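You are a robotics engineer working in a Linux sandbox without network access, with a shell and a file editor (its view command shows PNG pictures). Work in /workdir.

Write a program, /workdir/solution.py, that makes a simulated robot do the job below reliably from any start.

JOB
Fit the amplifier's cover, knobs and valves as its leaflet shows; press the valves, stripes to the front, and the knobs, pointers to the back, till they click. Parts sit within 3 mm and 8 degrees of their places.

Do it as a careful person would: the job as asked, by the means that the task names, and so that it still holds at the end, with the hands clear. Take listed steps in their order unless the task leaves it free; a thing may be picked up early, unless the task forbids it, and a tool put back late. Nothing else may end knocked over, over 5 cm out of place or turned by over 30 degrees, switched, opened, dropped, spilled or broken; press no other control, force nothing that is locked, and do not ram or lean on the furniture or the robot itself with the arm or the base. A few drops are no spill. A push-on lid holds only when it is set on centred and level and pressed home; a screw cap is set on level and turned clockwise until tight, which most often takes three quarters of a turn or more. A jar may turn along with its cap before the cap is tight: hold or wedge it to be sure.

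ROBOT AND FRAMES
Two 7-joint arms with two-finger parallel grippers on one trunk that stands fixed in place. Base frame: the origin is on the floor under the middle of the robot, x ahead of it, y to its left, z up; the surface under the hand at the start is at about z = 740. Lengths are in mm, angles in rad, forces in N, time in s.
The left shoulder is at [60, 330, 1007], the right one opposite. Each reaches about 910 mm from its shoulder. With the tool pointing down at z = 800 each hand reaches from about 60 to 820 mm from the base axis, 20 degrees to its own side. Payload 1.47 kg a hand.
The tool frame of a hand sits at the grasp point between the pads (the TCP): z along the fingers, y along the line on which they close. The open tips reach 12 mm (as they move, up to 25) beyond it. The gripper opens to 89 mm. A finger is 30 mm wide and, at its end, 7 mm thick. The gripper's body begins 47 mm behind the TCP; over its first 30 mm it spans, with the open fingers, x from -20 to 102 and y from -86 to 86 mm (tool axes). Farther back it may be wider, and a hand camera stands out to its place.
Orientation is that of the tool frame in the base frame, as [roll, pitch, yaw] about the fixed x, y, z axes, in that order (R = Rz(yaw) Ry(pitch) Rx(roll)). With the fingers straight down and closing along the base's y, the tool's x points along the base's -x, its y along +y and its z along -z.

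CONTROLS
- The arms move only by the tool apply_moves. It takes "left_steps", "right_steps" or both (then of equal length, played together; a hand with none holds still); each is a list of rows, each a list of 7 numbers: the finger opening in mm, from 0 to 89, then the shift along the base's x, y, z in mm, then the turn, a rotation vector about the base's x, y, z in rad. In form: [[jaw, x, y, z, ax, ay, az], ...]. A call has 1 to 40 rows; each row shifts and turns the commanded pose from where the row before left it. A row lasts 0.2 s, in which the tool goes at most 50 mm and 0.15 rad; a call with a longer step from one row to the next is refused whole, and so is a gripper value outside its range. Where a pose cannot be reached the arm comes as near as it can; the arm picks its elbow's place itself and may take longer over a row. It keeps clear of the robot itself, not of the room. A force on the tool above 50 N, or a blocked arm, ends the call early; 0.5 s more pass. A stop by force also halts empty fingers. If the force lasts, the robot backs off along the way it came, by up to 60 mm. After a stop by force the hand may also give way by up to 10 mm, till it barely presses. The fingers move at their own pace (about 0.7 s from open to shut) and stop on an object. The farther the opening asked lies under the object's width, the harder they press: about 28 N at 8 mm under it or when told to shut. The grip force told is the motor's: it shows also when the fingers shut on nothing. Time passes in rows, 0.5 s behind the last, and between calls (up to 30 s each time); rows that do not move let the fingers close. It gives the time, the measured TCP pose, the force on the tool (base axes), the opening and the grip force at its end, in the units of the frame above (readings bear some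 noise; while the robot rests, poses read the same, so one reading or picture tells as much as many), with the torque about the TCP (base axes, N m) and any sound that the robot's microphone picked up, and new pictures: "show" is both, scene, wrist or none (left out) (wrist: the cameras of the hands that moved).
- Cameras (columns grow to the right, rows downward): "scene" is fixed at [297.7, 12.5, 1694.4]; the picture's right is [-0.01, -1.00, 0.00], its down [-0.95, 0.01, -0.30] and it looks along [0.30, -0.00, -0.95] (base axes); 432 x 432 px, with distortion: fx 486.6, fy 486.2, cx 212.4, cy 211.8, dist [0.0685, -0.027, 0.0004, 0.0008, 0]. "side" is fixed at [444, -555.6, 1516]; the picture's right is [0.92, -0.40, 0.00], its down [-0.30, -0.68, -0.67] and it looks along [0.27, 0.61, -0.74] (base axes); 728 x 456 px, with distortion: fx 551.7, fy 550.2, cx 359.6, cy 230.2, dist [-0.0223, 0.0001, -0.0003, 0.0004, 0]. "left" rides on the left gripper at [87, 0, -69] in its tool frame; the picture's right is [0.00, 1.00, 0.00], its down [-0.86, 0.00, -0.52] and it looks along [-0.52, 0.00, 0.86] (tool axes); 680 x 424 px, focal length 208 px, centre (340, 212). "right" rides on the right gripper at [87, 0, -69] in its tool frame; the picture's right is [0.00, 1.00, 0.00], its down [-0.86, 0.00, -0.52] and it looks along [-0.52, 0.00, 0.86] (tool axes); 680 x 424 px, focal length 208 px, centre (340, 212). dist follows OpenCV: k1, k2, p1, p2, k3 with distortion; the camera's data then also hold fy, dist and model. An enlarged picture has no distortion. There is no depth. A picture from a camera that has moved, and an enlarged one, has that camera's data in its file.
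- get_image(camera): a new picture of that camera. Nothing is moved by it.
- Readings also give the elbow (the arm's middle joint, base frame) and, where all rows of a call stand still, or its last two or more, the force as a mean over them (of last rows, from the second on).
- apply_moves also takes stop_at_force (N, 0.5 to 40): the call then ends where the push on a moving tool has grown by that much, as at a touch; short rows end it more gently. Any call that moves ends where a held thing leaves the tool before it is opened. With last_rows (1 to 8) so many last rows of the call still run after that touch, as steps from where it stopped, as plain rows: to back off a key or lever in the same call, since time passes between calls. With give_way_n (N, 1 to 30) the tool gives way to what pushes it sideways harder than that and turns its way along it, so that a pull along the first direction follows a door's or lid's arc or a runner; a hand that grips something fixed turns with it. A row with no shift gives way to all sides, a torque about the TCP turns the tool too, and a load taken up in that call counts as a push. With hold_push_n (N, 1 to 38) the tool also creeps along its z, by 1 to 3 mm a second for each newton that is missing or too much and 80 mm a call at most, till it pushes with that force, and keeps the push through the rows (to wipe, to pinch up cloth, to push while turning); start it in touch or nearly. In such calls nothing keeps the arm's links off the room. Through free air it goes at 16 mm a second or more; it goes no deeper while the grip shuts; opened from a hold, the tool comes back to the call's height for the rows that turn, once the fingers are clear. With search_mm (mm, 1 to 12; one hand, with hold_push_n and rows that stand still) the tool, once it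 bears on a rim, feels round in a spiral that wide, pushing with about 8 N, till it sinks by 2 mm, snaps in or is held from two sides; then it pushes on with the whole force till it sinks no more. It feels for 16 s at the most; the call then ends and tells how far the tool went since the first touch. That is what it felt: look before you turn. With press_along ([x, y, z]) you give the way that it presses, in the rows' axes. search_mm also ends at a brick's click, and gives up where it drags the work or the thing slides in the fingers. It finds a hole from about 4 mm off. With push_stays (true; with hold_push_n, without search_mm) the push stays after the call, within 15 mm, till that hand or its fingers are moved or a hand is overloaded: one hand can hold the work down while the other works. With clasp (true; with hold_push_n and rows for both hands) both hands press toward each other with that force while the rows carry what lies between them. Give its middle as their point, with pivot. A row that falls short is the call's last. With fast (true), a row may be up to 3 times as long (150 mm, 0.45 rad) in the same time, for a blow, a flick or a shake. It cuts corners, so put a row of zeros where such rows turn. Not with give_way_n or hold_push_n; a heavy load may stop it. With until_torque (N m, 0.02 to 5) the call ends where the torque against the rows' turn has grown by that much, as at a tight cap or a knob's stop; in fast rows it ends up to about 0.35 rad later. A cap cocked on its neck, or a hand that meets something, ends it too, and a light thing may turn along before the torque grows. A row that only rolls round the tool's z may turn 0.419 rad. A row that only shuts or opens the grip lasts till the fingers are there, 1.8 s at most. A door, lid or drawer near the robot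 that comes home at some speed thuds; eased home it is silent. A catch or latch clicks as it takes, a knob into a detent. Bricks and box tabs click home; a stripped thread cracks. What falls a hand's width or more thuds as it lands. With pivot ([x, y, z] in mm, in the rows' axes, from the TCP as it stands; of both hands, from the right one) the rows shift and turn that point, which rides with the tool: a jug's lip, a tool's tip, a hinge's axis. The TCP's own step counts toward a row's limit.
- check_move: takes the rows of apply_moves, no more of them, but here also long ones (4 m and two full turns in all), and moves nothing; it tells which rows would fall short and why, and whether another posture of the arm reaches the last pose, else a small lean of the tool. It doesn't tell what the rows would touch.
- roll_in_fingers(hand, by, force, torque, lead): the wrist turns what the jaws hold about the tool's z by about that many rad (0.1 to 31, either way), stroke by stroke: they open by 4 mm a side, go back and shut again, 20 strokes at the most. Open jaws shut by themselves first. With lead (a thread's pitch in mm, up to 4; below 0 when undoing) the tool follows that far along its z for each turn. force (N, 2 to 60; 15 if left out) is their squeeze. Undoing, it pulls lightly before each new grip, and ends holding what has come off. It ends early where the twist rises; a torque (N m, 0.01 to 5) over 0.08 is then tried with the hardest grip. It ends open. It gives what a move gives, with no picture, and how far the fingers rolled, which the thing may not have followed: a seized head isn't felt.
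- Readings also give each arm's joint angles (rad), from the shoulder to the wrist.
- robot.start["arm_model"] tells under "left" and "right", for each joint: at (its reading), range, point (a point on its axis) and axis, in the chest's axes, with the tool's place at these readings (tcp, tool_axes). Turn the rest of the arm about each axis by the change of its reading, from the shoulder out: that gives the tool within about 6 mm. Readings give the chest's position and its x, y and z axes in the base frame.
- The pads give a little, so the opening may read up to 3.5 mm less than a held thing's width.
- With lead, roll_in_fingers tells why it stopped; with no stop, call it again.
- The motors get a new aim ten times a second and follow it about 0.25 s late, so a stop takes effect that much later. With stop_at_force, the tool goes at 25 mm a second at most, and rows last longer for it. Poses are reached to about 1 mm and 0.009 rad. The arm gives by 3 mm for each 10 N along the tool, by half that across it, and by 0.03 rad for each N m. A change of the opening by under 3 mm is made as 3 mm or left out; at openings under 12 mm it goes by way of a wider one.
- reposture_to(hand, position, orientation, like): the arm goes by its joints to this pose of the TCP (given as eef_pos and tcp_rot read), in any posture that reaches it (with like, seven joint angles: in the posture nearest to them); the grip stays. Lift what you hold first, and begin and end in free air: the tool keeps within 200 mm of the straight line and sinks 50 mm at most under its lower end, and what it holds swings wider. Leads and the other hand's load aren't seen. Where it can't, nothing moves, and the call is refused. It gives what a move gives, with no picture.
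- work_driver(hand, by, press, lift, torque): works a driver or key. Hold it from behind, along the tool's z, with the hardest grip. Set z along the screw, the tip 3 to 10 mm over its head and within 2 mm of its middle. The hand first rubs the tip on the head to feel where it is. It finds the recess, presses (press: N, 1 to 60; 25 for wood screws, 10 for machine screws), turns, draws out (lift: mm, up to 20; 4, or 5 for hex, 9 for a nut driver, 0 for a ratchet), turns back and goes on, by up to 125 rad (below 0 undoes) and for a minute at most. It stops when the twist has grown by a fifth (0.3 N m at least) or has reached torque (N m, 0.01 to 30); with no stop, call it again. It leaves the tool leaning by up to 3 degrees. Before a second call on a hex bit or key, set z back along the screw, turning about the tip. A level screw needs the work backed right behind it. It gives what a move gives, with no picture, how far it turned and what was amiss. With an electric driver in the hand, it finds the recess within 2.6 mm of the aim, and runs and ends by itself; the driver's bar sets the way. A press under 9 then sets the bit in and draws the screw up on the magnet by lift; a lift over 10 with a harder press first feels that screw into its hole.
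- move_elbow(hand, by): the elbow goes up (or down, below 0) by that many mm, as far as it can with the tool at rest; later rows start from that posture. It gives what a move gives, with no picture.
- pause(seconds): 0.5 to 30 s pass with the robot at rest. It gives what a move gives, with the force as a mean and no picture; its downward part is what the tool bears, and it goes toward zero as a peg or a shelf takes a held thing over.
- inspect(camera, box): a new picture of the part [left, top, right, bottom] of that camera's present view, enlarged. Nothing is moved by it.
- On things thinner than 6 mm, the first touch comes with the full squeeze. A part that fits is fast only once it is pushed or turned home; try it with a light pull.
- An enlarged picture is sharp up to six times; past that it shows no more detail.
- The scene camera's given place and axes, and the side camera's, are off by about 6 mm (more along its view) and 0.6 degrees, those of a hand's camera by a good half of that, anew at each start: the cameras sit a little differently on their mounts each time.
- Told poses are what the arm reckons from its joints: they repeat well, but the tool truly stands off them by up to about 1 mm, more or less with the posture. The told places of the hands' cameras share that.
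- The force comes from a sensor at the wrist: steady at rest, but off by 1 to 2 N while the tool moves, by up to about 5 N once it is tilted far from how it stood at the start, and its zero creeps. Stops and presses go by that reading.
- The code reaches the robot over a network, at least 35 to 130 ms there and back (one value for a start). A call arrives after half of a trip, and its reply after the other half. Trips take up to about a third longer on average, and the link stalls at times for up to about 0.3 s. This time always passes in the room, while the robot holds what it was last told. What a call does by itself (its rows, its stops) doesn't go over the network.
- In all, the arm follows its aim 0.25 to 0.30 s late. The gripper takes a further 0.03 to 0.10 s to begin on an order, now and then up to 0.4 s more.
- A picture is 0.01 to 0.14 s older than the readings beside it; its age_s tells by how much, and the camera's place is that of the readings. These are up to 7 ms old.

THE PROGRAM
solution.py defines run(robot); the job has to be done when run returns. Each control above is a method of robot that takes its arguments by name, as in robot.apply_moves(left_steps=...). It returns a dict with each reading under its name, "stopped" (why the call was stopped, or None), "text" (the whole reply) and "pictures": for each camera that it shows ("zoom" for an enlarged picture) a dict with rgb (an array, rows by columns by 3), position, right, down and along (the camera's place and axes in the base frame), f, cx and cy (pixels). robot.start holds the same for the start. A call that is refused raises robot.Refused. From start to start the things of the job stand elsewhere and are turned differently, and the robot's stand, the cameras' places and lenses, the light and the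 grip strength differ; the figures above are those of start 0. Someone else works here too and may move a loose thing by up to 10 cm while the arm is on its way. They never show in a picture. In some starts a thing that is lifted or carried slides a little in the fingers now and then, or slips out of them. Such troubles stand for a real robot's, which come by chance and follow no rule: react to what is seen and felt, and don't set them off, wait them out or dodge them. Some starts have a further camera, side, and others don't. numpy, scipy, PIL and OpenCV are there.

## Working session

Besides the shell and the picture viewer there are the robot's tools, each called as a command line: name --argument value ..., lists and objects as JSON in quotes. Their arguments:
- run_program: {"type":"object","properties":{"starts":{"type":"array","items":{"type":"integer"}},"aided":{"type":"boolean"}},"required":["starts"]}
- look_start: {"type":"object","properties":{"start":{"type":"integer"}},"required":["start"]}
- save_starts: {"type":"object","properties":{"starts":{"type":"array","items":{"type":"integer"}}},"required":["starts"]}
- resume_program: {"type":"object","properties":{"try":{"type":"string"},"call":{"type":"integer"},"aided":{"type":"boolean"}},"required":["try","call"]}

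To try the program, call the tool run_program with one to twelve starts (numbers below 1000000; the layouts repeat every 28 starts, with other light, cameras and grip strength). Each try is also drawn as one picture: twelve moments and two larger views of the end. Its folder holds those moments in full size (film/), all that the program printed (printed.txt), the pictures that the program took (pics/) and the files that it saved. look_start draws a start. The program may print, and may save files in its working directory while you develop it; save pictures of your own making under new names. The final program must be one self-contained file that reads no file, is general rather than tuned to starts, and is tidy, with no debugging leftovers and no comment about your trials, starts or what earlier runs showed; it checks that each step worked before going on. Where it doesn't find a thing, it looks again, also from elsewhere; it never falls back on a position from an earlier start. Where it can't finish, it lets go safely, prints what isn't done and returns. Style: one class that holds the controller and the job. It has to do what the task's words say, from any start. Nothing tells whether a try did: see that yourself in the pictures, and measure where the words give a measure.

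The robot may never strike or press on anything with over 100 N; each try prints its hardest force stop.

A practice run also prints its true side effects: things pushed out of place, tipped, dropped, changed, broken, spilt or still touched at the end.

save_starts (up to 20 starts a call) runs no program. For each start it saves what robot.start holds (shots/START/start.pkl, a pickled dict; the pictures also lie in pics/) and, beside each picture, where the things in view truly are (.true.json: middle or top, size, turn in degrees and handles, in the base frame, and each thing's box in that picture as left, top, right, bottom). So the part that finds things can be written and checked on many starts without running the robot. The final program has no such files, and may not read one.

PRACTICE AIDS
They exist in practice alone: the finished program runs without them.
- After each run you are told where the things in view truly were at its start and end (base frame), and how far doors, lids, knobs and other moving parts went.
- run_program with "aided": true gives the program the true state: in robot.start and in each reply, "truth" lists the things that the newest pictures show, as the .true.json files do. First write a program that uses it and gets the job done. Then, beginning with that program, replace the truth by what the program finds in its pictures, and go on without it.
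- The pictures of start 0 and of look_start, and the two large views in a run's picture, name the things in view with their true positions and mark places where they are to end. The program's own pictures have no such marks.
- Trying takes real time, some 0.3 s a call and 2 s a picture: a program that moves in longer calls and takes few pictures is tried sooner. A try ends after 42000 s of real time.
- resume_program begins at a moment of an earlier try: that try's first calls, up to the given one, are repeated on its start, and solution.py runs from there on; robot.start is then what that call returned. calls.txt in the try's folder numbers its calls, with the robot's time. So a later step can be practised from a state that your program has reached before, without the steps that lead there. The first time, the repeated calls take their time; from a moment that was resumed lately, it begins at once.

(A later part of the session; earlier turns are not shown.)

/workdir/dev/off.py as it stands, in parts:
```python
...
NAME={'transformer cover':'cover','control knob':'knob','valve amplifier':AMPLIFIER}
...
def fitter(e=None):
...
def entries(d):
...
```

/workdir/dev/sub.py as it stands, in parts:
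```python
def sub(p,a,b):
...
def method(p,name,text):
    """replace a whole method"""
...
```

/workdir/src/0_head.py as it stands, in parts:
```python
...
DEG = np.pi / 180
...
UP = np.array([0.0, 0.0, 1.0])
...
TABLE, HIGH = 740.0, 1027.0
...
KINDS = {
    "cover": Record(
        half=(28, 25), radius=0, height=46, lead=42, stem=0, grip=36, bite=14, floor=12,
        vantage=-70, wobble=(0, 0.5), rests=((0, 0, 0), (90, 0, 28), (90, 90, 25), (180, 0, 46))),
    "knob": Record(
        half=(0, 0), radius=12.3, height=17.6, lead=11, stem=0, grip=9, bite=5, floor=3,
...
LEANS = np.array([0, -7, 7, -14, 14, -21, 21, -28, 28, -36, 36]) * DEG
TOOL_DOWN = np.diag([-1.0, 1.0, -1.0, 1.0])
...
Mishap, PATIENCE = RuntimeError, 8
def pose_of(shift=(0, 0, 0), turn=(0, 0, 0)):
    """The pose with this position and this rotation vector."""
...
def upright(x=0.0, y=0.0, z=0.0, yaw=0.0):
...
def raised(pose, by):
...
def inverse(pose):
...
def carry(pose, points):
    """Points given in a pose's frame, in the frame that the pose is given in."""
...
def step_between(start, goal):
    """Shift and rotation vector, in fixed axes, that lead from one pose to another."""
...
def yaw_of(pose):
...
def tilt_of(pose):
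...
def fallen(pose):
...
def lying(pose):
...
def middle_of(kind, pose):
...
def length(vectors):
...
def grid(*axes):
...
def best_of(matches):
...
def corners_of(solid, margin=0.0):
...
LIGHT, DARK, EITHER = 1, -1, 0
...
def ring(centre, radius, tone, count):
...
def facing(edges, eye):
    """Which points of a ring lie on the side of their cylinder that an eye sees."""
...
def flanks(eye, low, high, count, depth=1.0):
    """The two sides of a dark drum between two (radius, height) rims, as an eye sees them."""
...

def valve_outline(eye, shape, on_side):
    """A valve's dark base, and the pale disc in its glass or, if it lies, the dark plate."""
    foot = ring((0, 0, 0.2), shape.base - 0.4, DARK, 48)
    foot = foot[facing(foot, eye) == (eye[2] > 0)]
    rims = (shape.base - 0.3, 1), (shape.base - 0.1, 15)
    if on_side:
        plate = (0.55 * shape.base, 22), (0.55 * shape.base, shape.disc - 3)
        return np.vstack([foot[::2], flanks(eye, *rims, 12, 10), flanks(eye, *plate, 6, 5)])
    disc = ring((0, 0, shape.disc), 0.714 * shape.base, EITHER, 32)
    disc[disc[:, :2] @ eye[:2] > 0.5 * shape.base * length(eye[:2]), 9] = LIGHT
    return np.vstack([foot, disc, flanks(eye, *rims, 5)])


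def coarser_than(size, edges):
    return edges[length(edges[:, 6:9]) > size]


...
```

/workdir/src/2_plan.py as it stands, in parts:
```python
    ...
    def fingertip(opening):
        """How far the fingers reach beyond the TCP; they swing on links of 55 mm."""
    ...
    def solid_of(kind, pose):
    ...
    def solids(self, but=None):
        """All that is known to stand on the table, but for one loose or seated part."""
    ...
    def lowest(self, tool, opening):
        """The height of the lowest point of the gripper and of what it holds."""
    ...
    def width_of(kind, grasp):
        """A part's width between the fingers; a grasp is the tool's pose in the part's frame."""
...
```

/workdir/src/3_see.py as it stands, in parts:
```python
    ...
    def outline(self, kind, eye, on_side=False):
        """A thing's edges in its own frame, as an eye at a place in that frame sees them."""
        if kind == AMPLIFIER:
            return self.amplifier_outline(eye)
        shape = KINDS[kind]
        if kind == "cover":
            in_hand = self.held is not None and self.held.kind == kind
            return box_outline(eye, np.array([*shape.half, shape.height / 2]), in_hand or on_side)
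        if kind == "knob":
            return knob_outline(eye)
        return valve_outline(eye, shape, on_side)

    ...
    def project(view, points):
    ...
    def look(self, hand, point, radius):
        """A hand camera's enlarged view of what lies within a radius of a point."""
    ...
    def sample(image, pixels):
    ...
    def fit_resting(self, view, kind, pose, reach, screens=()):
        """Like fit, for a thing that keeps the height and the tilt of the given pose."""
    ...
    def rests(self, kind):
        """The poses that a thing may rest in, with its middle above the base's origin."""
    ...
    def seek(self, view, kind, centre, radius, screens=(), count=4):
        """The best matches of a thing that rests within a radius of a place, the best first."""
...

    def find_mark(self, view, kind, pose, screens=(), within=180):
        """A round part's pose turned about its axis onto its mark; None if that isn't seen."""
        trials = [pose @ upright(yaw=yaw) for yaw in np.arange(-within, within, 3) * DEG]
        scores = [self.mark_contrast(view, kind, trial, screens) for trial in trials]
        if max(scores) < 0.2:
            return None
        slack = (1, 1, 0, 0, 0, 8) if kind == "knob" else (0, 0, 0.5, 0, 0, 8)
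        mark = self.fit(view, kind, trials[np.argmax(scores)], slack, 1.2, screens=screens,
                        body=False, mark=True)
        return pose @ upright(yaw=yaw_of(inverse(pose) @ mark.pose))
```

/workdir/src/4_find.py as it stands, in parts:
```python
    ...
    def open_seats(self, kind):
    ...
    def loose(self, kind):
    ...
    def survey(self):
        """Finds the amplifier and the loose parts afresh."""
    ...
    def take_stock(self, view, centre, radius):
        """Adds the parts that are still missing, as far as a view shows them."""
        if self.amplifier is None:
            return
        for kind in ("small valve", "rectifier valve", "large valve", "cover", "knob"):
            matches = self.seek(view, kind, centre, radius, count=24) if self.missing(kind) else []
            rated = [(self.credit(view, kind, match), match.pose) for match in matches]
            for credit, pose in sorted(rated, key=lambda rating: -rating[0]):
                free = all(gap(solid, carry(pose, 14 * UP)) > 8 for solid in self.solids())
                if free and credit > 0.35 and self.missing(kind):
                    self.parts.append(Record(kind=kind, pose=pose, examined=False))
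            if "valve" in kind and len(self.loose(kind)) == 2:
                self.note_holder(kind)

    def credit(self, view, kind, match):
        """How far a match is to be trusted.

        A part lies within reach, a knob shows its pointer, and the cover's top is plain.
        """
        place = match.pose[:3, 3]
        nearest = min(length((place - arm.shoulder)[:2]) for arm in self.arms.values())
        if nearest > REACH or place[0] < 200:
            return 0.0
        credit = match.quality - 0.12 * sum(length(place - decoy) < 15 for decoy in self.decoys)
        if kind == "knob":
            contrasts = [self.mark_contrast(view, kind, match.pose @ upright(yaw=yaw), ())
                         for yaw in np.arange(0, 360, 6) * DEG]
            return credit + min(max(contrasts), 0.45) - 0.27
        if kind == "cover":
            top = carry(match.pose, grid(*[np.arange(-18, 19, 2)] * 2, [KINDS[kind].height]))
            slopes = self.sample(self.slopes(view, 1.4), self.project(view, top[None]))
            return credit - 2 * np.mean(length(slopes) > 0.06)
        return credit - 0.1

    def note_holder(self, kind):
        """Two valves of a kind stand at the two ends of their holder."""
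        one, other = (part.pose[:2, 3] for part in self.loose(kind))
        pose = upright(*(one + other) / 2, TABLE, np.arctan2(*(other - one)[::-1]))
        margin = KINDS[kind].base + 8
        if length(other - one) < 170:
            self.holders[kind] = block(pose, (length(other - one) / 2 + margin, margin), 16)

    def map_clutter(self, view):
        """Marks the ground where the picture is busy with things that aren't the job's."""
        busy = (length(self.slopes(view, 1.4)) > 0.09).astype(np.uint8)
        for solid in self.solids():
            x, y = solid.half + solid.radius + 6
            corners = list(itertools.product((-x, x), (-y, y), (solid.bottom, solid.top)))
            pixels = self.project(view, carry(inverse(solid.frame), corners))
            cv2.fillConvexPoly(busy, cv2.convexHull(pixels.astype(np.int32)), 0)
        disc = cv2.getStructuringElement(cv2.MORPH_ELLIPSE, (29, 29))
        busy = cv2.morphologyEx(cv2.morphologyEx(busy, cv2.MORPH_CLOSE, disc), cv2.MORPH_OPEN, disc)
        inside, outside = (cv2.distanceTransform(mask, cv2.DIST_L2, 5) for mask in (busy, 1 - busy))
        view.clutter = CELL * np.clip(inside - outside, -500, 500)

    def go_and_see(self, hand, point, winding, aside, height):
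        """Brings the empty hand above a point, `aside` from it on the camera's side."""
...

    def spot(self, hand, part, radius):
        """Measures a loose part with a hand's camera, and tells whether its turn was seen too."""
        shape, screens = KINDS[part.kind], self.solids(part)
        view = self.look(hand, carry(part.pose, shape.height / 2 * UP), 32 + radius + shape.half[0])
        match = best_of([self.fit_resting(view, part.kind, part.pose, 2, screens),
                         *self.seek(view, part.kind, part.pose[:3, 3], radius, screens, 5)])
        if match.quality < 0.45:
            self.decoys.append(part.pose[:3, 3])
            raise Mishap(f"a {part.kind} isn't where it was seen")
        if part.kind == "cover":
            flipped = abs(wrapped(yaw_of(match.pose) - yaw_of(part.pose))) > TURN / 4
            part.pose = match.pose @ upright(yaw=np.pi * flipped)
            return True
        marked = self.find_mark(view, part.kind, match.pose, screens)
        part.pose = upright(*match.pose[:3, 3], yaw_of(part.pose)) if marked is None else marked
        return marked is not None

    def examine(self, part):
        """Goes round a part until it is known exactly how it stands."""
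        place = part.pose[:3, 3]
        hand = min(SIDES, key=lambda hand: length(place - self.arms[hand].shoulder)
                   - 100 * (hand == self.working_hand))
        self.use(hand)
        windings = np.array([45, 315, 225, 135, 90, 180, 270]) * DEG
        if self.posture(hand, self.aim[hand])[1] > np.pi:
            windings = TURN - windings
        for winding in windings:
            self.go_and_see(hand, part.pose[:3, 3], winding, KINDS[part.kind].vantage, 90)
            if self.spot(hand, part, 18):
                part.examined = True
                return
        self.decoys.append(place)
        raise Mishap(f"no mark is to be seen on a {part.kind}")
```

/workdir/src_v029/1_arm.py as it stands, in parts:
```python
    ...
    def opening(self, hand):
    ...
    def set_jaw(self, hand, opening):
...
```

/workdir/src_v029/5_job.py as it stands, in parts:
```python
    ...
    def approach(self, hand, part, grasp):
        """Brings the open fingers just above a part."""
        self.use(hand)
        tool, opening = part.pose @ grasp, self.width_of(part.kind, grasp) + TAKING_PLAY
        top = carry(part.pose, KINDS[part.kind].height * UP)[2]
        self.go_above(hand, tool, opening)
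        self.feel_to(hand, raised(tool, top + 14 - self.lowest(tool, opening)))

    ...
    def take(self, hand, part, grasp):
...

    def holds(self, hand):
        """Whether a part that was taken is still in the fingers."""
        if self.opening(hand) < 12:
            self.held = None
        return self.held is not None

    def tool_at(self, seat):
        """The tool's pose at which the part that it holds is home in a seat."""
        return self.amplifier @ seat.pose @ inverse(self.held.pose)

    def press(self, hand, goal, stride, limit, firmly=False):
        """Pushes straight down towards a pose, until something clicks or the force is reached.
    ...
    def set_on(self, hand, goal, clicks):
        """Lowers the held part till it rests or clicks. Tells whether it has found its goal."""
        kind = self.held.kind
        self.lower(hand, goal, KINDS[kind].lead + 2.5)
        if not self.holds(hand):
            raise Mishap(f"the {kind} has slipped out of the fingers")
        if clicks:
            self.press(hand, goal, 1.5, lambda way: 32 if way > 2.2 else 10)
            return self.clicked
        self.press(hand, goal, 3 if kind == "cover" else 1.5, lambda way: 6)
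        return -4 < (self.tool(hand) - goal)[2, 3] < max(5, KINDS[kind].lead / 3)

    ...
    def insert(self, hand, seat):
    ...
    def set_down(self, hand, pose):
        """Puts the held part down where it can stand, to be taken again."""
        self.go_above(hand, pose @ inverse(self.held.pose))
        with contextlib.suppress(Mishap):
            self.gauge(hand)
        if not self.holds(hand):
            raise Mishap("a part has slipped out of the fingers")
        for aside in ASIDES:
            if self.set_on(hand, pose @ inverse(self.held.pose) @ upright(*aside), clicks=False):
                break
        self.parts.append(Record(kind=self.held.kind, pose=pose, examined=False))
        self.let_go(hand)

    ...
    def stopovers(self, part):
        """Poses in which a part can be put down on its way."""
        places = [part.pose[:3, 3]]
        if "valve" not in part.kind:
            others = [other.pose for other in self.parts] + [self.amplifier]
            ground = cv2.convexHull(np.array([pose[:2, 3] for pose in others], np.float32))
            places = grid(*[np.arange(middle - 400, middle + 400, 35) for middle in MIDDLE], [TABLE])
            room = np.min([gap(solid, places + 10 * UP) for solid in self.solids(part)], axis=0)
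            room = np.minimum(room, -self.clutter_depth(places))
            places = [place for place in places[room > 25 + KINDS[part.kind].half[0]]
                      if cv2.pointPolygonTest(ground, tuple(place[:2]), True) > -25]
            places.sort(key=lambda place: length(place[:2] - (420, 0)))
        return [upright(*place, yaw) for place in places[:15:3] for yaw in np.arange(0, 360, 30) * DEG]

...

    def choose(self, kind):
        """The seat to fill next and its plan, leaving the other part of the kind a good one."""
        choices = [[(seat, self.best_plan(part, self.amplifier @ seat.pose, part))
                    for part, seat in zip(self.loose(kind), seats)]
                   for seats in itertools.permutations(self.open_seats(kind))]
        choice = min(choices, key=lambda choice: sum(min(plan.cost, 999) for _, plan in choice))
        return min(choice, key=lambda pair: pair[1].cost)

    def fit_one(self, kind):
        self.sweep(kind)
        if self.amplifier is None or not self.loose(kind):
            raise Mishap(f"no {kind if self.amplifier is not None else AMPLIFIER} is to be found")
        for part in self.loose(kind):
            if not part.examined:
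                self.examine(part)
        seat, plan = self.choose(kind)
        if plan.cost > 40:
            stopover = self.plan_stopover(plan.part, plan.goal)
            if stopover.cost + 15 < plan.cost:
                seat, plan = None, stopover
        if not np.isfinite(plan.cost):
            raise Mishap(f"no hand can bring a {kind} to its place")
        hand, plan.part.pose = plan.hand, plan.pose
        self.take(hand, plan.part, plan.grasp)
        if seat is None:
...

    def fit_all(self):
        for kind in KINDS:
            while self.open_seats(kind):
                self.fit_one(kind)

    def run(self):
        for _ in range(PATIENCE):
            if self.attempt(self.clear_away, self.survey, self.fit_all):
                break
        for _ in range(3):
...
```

```bash
cd /workdir && cat > /tmp/p3.py <<'EOF'
import sys; sys.path.insert(0,'dev')
from sub import *
s=open('src/0_head.py').read()
a=s.index('def valve_outline'); b=s.index('def coarser_than')
open('src/0_head.py','w').write(s[:a]+'''def valve_outline(eye, shape, on_side):
    """A valve's dark base, the pale disc in its glass and, if it lies, the dark plate too."""
    foot = ring((0, 0, 0.2), shape.base - 0.4, DARK, 48)
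    foot = foot[facing(foot, eye) == (eye[2] > 0)]
    disc = ring((0, 0, shape.disc), 0.714 * shape.base, EITHER, 32)
    disc[disc[:, :2] @ eye[:2] > 0.5 * shape.base * length(eye[:2]), 9] = LIGHT
    base = (shape.base - 0.3, 1), (shape.base - 0.1, 15)
    plate = (0.58 * shape.base, 22), (0.58 * shape.base, shape.disc - 3)
    if on_side:
        return np.vstack([foot[::2], disc, flanks(eye, *base, 12, 10), flanks(eye, *plate, 5, 5)])
    return np.vstack([foot, disc, flanks(eye, *base, 5)])


'''+s[b:])
sub('3','''    def find_mark(self, view, kind, pose, screens=(), within=180):''','''    def find_open_end(self, view, pose):
        """A cover's pose, turned end over end if need be; None if neither end faces the eye.

        The lid is about as light as the walls; the inside is much darker.
        """
        shape, eye = KINDS["cover"], view.pose[:3, 3]
        other = pose @ pose_of(shape.height * UP, (np.pi, 0, 0))
        section = grid(*[np.linspace(4 - half, half - 4, 12) for half in shape.half], [0])
        for near, far in ((pose, other), (other, pose)):
            if (near[:3, 3] - eye) @ near[:3, 2] > 0.25 * length(near[:3, 3] - eye):
                points = carry(near, [section, section + shape.height * UP])
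                end, behind = self.sample(view.shade, self.project(view, points))
                return near if np.percentile(end, 20) < 0.4 * np.percentile(behind, 80) else far
        return None

    def find_mark(self, view, kind, pose, screens=(), within=180):''')
sub('4','''            if "valve" in kind and len(self.loose(kind)) == 2:''','''            if "valve" in kind and len(self.loose(kind)) == 2 and kind not in self.dropped:''')
sub('4','''        A part lies within reach, a knob shows its pointer, and the cover's top is plain.
''','''        A part lies within reach, a fallen one where the table looked different at first, a knob
        shows its pointer, and the cover's top is plain.
''')
sub('4','''        if kind == "knob":
            contrasts''','''        if fallen(match.pose):
            return credit + min(self.change_at(carry(match.pose, 8 * UP)), 0.3) - 0.35
        if kind == "knob":
            contrasts''')
sub('4','''    def note_holder(self, kind):''','''    def change_at(self, point):
        """By what share the scene camera sees a point darker or lighter than it did at first."""
        pixels = self.project(self.overview, point + grid(*[np.arange(-8, 9, 2)] * 2, [0])[None])
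        now, first = (self.sample(view.shade, pixels) for view in (self.overview, self.first_overview))
        return np.mean(np.abs(now - first) / (np.maximum(now, first) + 10))

    def note_holder(self, kind):''')
sub('4','''            x, y = solid.half + solid.radius + 6
            corners = list(itertools.product((-x, x), (-y, y), (solid.bottom, solid.top)))
            pixels = self.project(view, carry(inverse(solid.frame), corners))
''','''            pixels = self.project(view, corners_of(solid, 6))
''')
method('4','spot','''
    def spot(self, hand, part, radius):
        """Measures a loose part with a hand's camera, and tells whether its turn was seen too."""
        kind, screens, middle = part.kind, self.solids(part), middle_of(part.kind, part.pose)
        size = KINDS[kind].half[0] or KINDS[kind].stem * (kind in self.dropped)
        view = self.look(hand, middle, 32 + radius + size)
        match = best_of([self.fit_resting(view, kind, part.pose, 2, screens),
                         *self.seek(view, kind, middle, radius, screens, 5)])
        if match.quality < 0.45:
            self.decoys.append(part.pose[:3, 3])
            raise Mishap(f"a {kind} isn't where it was seen")
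        part.pose = self.likeliest_turn(kind, match.pose, part.pose)
        if kind == "cover":
            marked = self.find_open_end(view, part.pose) if kind in self.dropped else part.pose
        else:
            marked = part.pose if fallen(part.pose) else self.find_mark(view, kind, part.pose, screens)
        if marked is not None:
            part.pose = marked
        return marked is not None

    @staticmethod
    def likeliest_turn(kind, pose, before):
        """Of the poses that give a part the same outline, the nearest to the one it had before."""
        if kind != "cover":
            return pose @ upright(yaw=yaw_of(inverse(pose) @ before))
        ends = pose, pose @ pose_of(KINDS[kind].height * UP, (np.pi, 0, 0))
        return min((end @ upright(yaw=yaw) for end in ends for yaw in (0, np.pi)),
                   key=lambda turned: length(step_between(before, turned)[3:]))
''')
sub('4','''            self.go_and_see(hand, part.pose[:3, 3], winding, KINDS[part.kind].vantage, 90)
''','''            place = middle_of(part.kind, part.pose) if fallen(part.pose) else part.pose[:3, 3]
            self.go_and_see(hand, place, winding, KINDS[part.kind].vantage, 90)
''')
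sub('4','''        self.decoys.append(place)
        raise Mishap(f"no mark''','''        self.decoys.append(part.pose[:3, 3])
        raise Mishap(f"no mark''')
sub('5','''        top = carry(part.pose, KINDS[part.kind].height * UP)[2]
''','''        top = corners_of(self.solid_of(part.kind, part.pose))[:, 2].max()
''')
method('5','holds','''
    def holds(self, hand):
        """Whether a part that was taken is still in the fingers; if not, it may lie anyhow."""
        if self.held and self.reading["stopped"]:
            self.set_jaw(hand, 0)
        if self.held and self.opening(hand) < 12:
            if not fallen(self.held.home):
                self.dropped[self.held.kind] = self.held.home
            self.held = None
        return self.held is not None
''')
sub('5','''        places = [part.pose[:3, 3]]
        if "valve" not in part.kind:''','''        places = [(self.dropped[part.kind] if fallen(part.pose) else part.pose)[:3, 3]]
        if "valve" not in part.kind:''')
sub('5','''    def choose(self, kind):''','''    def righting_grasps(self, kind, before, after):
        """Grasps that lean as far one way before a part is tipped about its y as the other after.

        The side with the camera leans no farther down than in any grasp, and the fingers
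        keep clear of the table at both ends.
        """
        shape, swing = KINDS[kind], tilt_of(before) - tilt_of(after)
        roll = np.arctan2(-after[2, 1] - before[2, 1], -after[2, 0] - before[2, 0])
        width = self.width_of(kind, upright(yaw=roll))
        grasps = []
        for side, lean in ((0, swing - LEANS.max()), (np.pi, LEANS.max())):
            grasp = (upright(z=shape.height / 2, yaw=roll) @ pose_of(turn=(0, lean - tilt_of(before), 0))
                     @ upright(yaw=side) @ TOOL_DOWN @ upright(z=6 - self.fingertip(width)))
            for pose in (before, after):
                lift = max(0.0, TABLE + 1.5 - self.lowest(pose @ grasp, width))
                grasp = inverse(pose) @ raised(pose @ grasp, lift)
            grasps.append(grasp)
        return np.array(grasps)

    def plan_righting(self, part):
        """The plan that stands a fallen valve in its holder, or tips another part onto an edge
        from which it settles on its next face."""
        kind, shape, plans = part.kind, KINDS[part.kind], []
        tilt = 0.0 if shape.stem else tilt_of(part.pose) - 2 * LEANS.max()
        rolls = np.arange(0, 360, 45 if shape.radius else 90) * DEG
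        for roll in [np.arctan2(*-part.pose[2, 1::-1])] if lying(part.pose) else rolls:
            tipped = pose_of(turn=(0, tilt, 0)) @ upright(yaw=-roll)
            foot = corners_of(self.solid_of(kind, tipped @ upright(yaw=roll * (shape.radius > 0))))
            tipped = upright(*-middle_of(kind, tipped)[:2], -foot[:, 2].min()) @ tipped
            for stopover in self.stopovers(part):
                grasps = self.righting_grasps(kind, part.pose, stopover @ tipped)
                plans.append(self.plan(part, stopover @ tipped, part, grasps))
        return min(plans, key=lambda plan: plan.cost, default=Record(cost=np.inf))

    def right(self, part):
        plan = self.plan_righting(part)
        if not np.isfinite(plan.cost):
            raise Mishap(f"no hand can get at a fallen {part.kind}")
        self.take(plan.hand, part, plan.grasp)
        self.set_down(plan.hand, plan.goal)

    def choose(self, kind):''')
sub('5','''                self.examine(part)
''','''                self.examine(part)
            if fallen(part.pose):
                return self.right(part)
''')
sub('5','''        self.parts.append(Record(kind=self.held.kind, pose=pose, examined=False))
''','''        kind = self.held.kind
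        if tilt_of(pose) > 5 * DEG:
            pose = upright(*middle_of(kind, pose)[:2]) @ self.rests(kind)[0]
        self.parts.append(Record(kind=kind, pose=pose, examined=False))
''')
method('5','fit_all','''
    def fit_all(self):
        for kind in KINDS:
            for _ in range(8):
                if self.open_seats(kind):
                    self.fit_one(kind)
            if self.open_seats(kind):
                raise Mishap(f"a {kind} doesn't come to stand where it can be taken")
''')
EOF
python3 /tmp/p3.py; dev/build.sh; cat dev/t_top.py; cat > dev/t_fall4.py <<'EOF'
# survey after drops
exec(open('dev/off.py').read())
for d in sorted(glob.glob('runs/029_*')):
    E=entries(d); tops=[e for e in E if not hasattr(e,'hand')]; e=tops[-1]
    f=fitter(); f.dropped={k:np.eye(4) for k in KINDS}; f.first_overview=tops[0].view; f.look_from_above=lambda:e.view
    t0=time.time(); f.survey(); print(d,f'{time.time()-t0:.0f}s')
    for t in e.truth:
        k=NAME.get(t['name'],t['name'])
        if k in KINDS and t['centre'][2]>700:
            P=f.loose(k); p=min(P,key=lambda p:length(middle_of(k,p.pose)-t['centre']),default=None)
            if t['tilt']>3 or p is None or fallen(p.pose): print('   ',k,t['tilt'],p and (round(length((middle_of(k,p.pose)-t['centre'])[:2])),round(tilt_of(p.pose)/DEG)))
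EOF
python3 dev/t_fall4.py
```

```text
1525 solution.py
# re-runs survey on the first logged top view of runs: t_top.py 021 024
exec(open('dev/off.py').read())
for d in sorted(sum([glob.glob(f'runs/{a}*') for a in sys.argv[1:]],[])):
    if not os.path.exists(d+'/log.pkl'): continue
    e=[e for e in entries(d) if e.caller=='look_from_above'][0]
    f=fitter(); f.look_from_above=lambda:e.view; cr={}; aq=[]
    c0=f.credit
    def credit(v,k,m):
        c=c0(v,k,m); cr.setdefault(k,[]).append((c,m.pose)); return c
    f.credit=credit; f.survey()
    if f.amplifier is None: print(e.run,'NO AMP'); continue
    t=truth(e,AMPLIFIER,np.zeros(3)); off=f.amplifier[:2,3]-t['centre'][:2]
    q=f.fit_resting(e.view,AMPLIFIER,f.amplifier,3).quality
    def err(k,p):
        t=truth(e,k,p[:3,3]); return length(p[:2,3]-off-t['centre'][:2]) if t else 99
    E=[err(p.kind,p.pose) for p in f.parts]
    low=min(c for p in f.parts for c,P in cr[p.kind] if P is p.pose)
    false=max((c,k) for k in cr for c,P in cr[k] if all(gap(s,carry(P,14*UP))>8 for s in f.solids()))
    print(e.run,f'q{q:.2f} dz {f.scene_error[2]:.0f} n{len(E)} maxerr {max(E):.1f} low {low:.2f} false {false[0]:.2f} {false[1]}',flush=True)
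Still running in the background as job /tmp/bash_jobs.1000/18e5211d5144 (pid 7983).
```

```bash
cd /workdir; sleep 240; cat /tmp/bash_jobs.1000/18e5211d5144/stdout | tail -n +20; cat /tmp/bash_jobs.1000/18e5211d5144/stderr; top -bn1 | head -12 | tail -6
```

```text
    print(e.run,f'q{q:.2f} dz {f.scene_error[2]:.0f} n{len(E)} maxerr {max(E):.1f} low {low:.2f} false {false[0]:.2f} {false[1]}',flush=True)
  PID USER      PR  NI    VIRT    RES    SHR S  %CPU  %MEM     TIME+ COMMAND
 7993 agent     20   0  734188 275664  48132 R 109.1   6.8  15:10.78 python3.13
  445 root      20   0   22868  17252   5628 S   5.0   0.4   3:24.85 python3.13
 6255 root      20   0       0      0      0 I   5.0   0.0   0:37.38 kdamond.0
    1 root      10 -10   65560  13640  10136 S   0.0   0.3   2:07.26 process_a+
    2 root      20   0       0      0      0 S   0.0   0.0   0:00.01 kthreadd
```

```bash
cat /tmp/bash_jobs.1000/18e5211d5144/stdout | tail -n +21
```

```text
runs/029_start106 247s
    large valve 34 (15, 0)
    small valve 119 (44, 92)
    small valve 92 (6, 92)
    knob 0 (197, 180)
    knob 98 (7, 180)
runs/029_start112 241s
    small valve 92 (146, 92)
    small valve 92 (3, 92)
    knob 180 (177, 0)
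    knob 180 (211, 0)
runs/029_start113 227s
    cover 90 (1, 90)
    large valve 86 (130, 0)
    rectifier valve 91 (202, 91)
    small valve 92 (6, 92)
    small valve 92 (132, 92)
    knob 180 (145, 98)
runs/029_start117 254s
    cover 90 (1, 90)
    large valve 24 (152, 0)
    small valve 92 (168, 92)
    small valve 92 (4, 92)
    knob 180 (133, 180)
    knob 0 (8, 180)
runs/029_start119 248s
    small valve 0 (205, 92)
    small valve 0 (261, 92)
    knob 0 (170, 98)
    knob 36 (174, 98)
```

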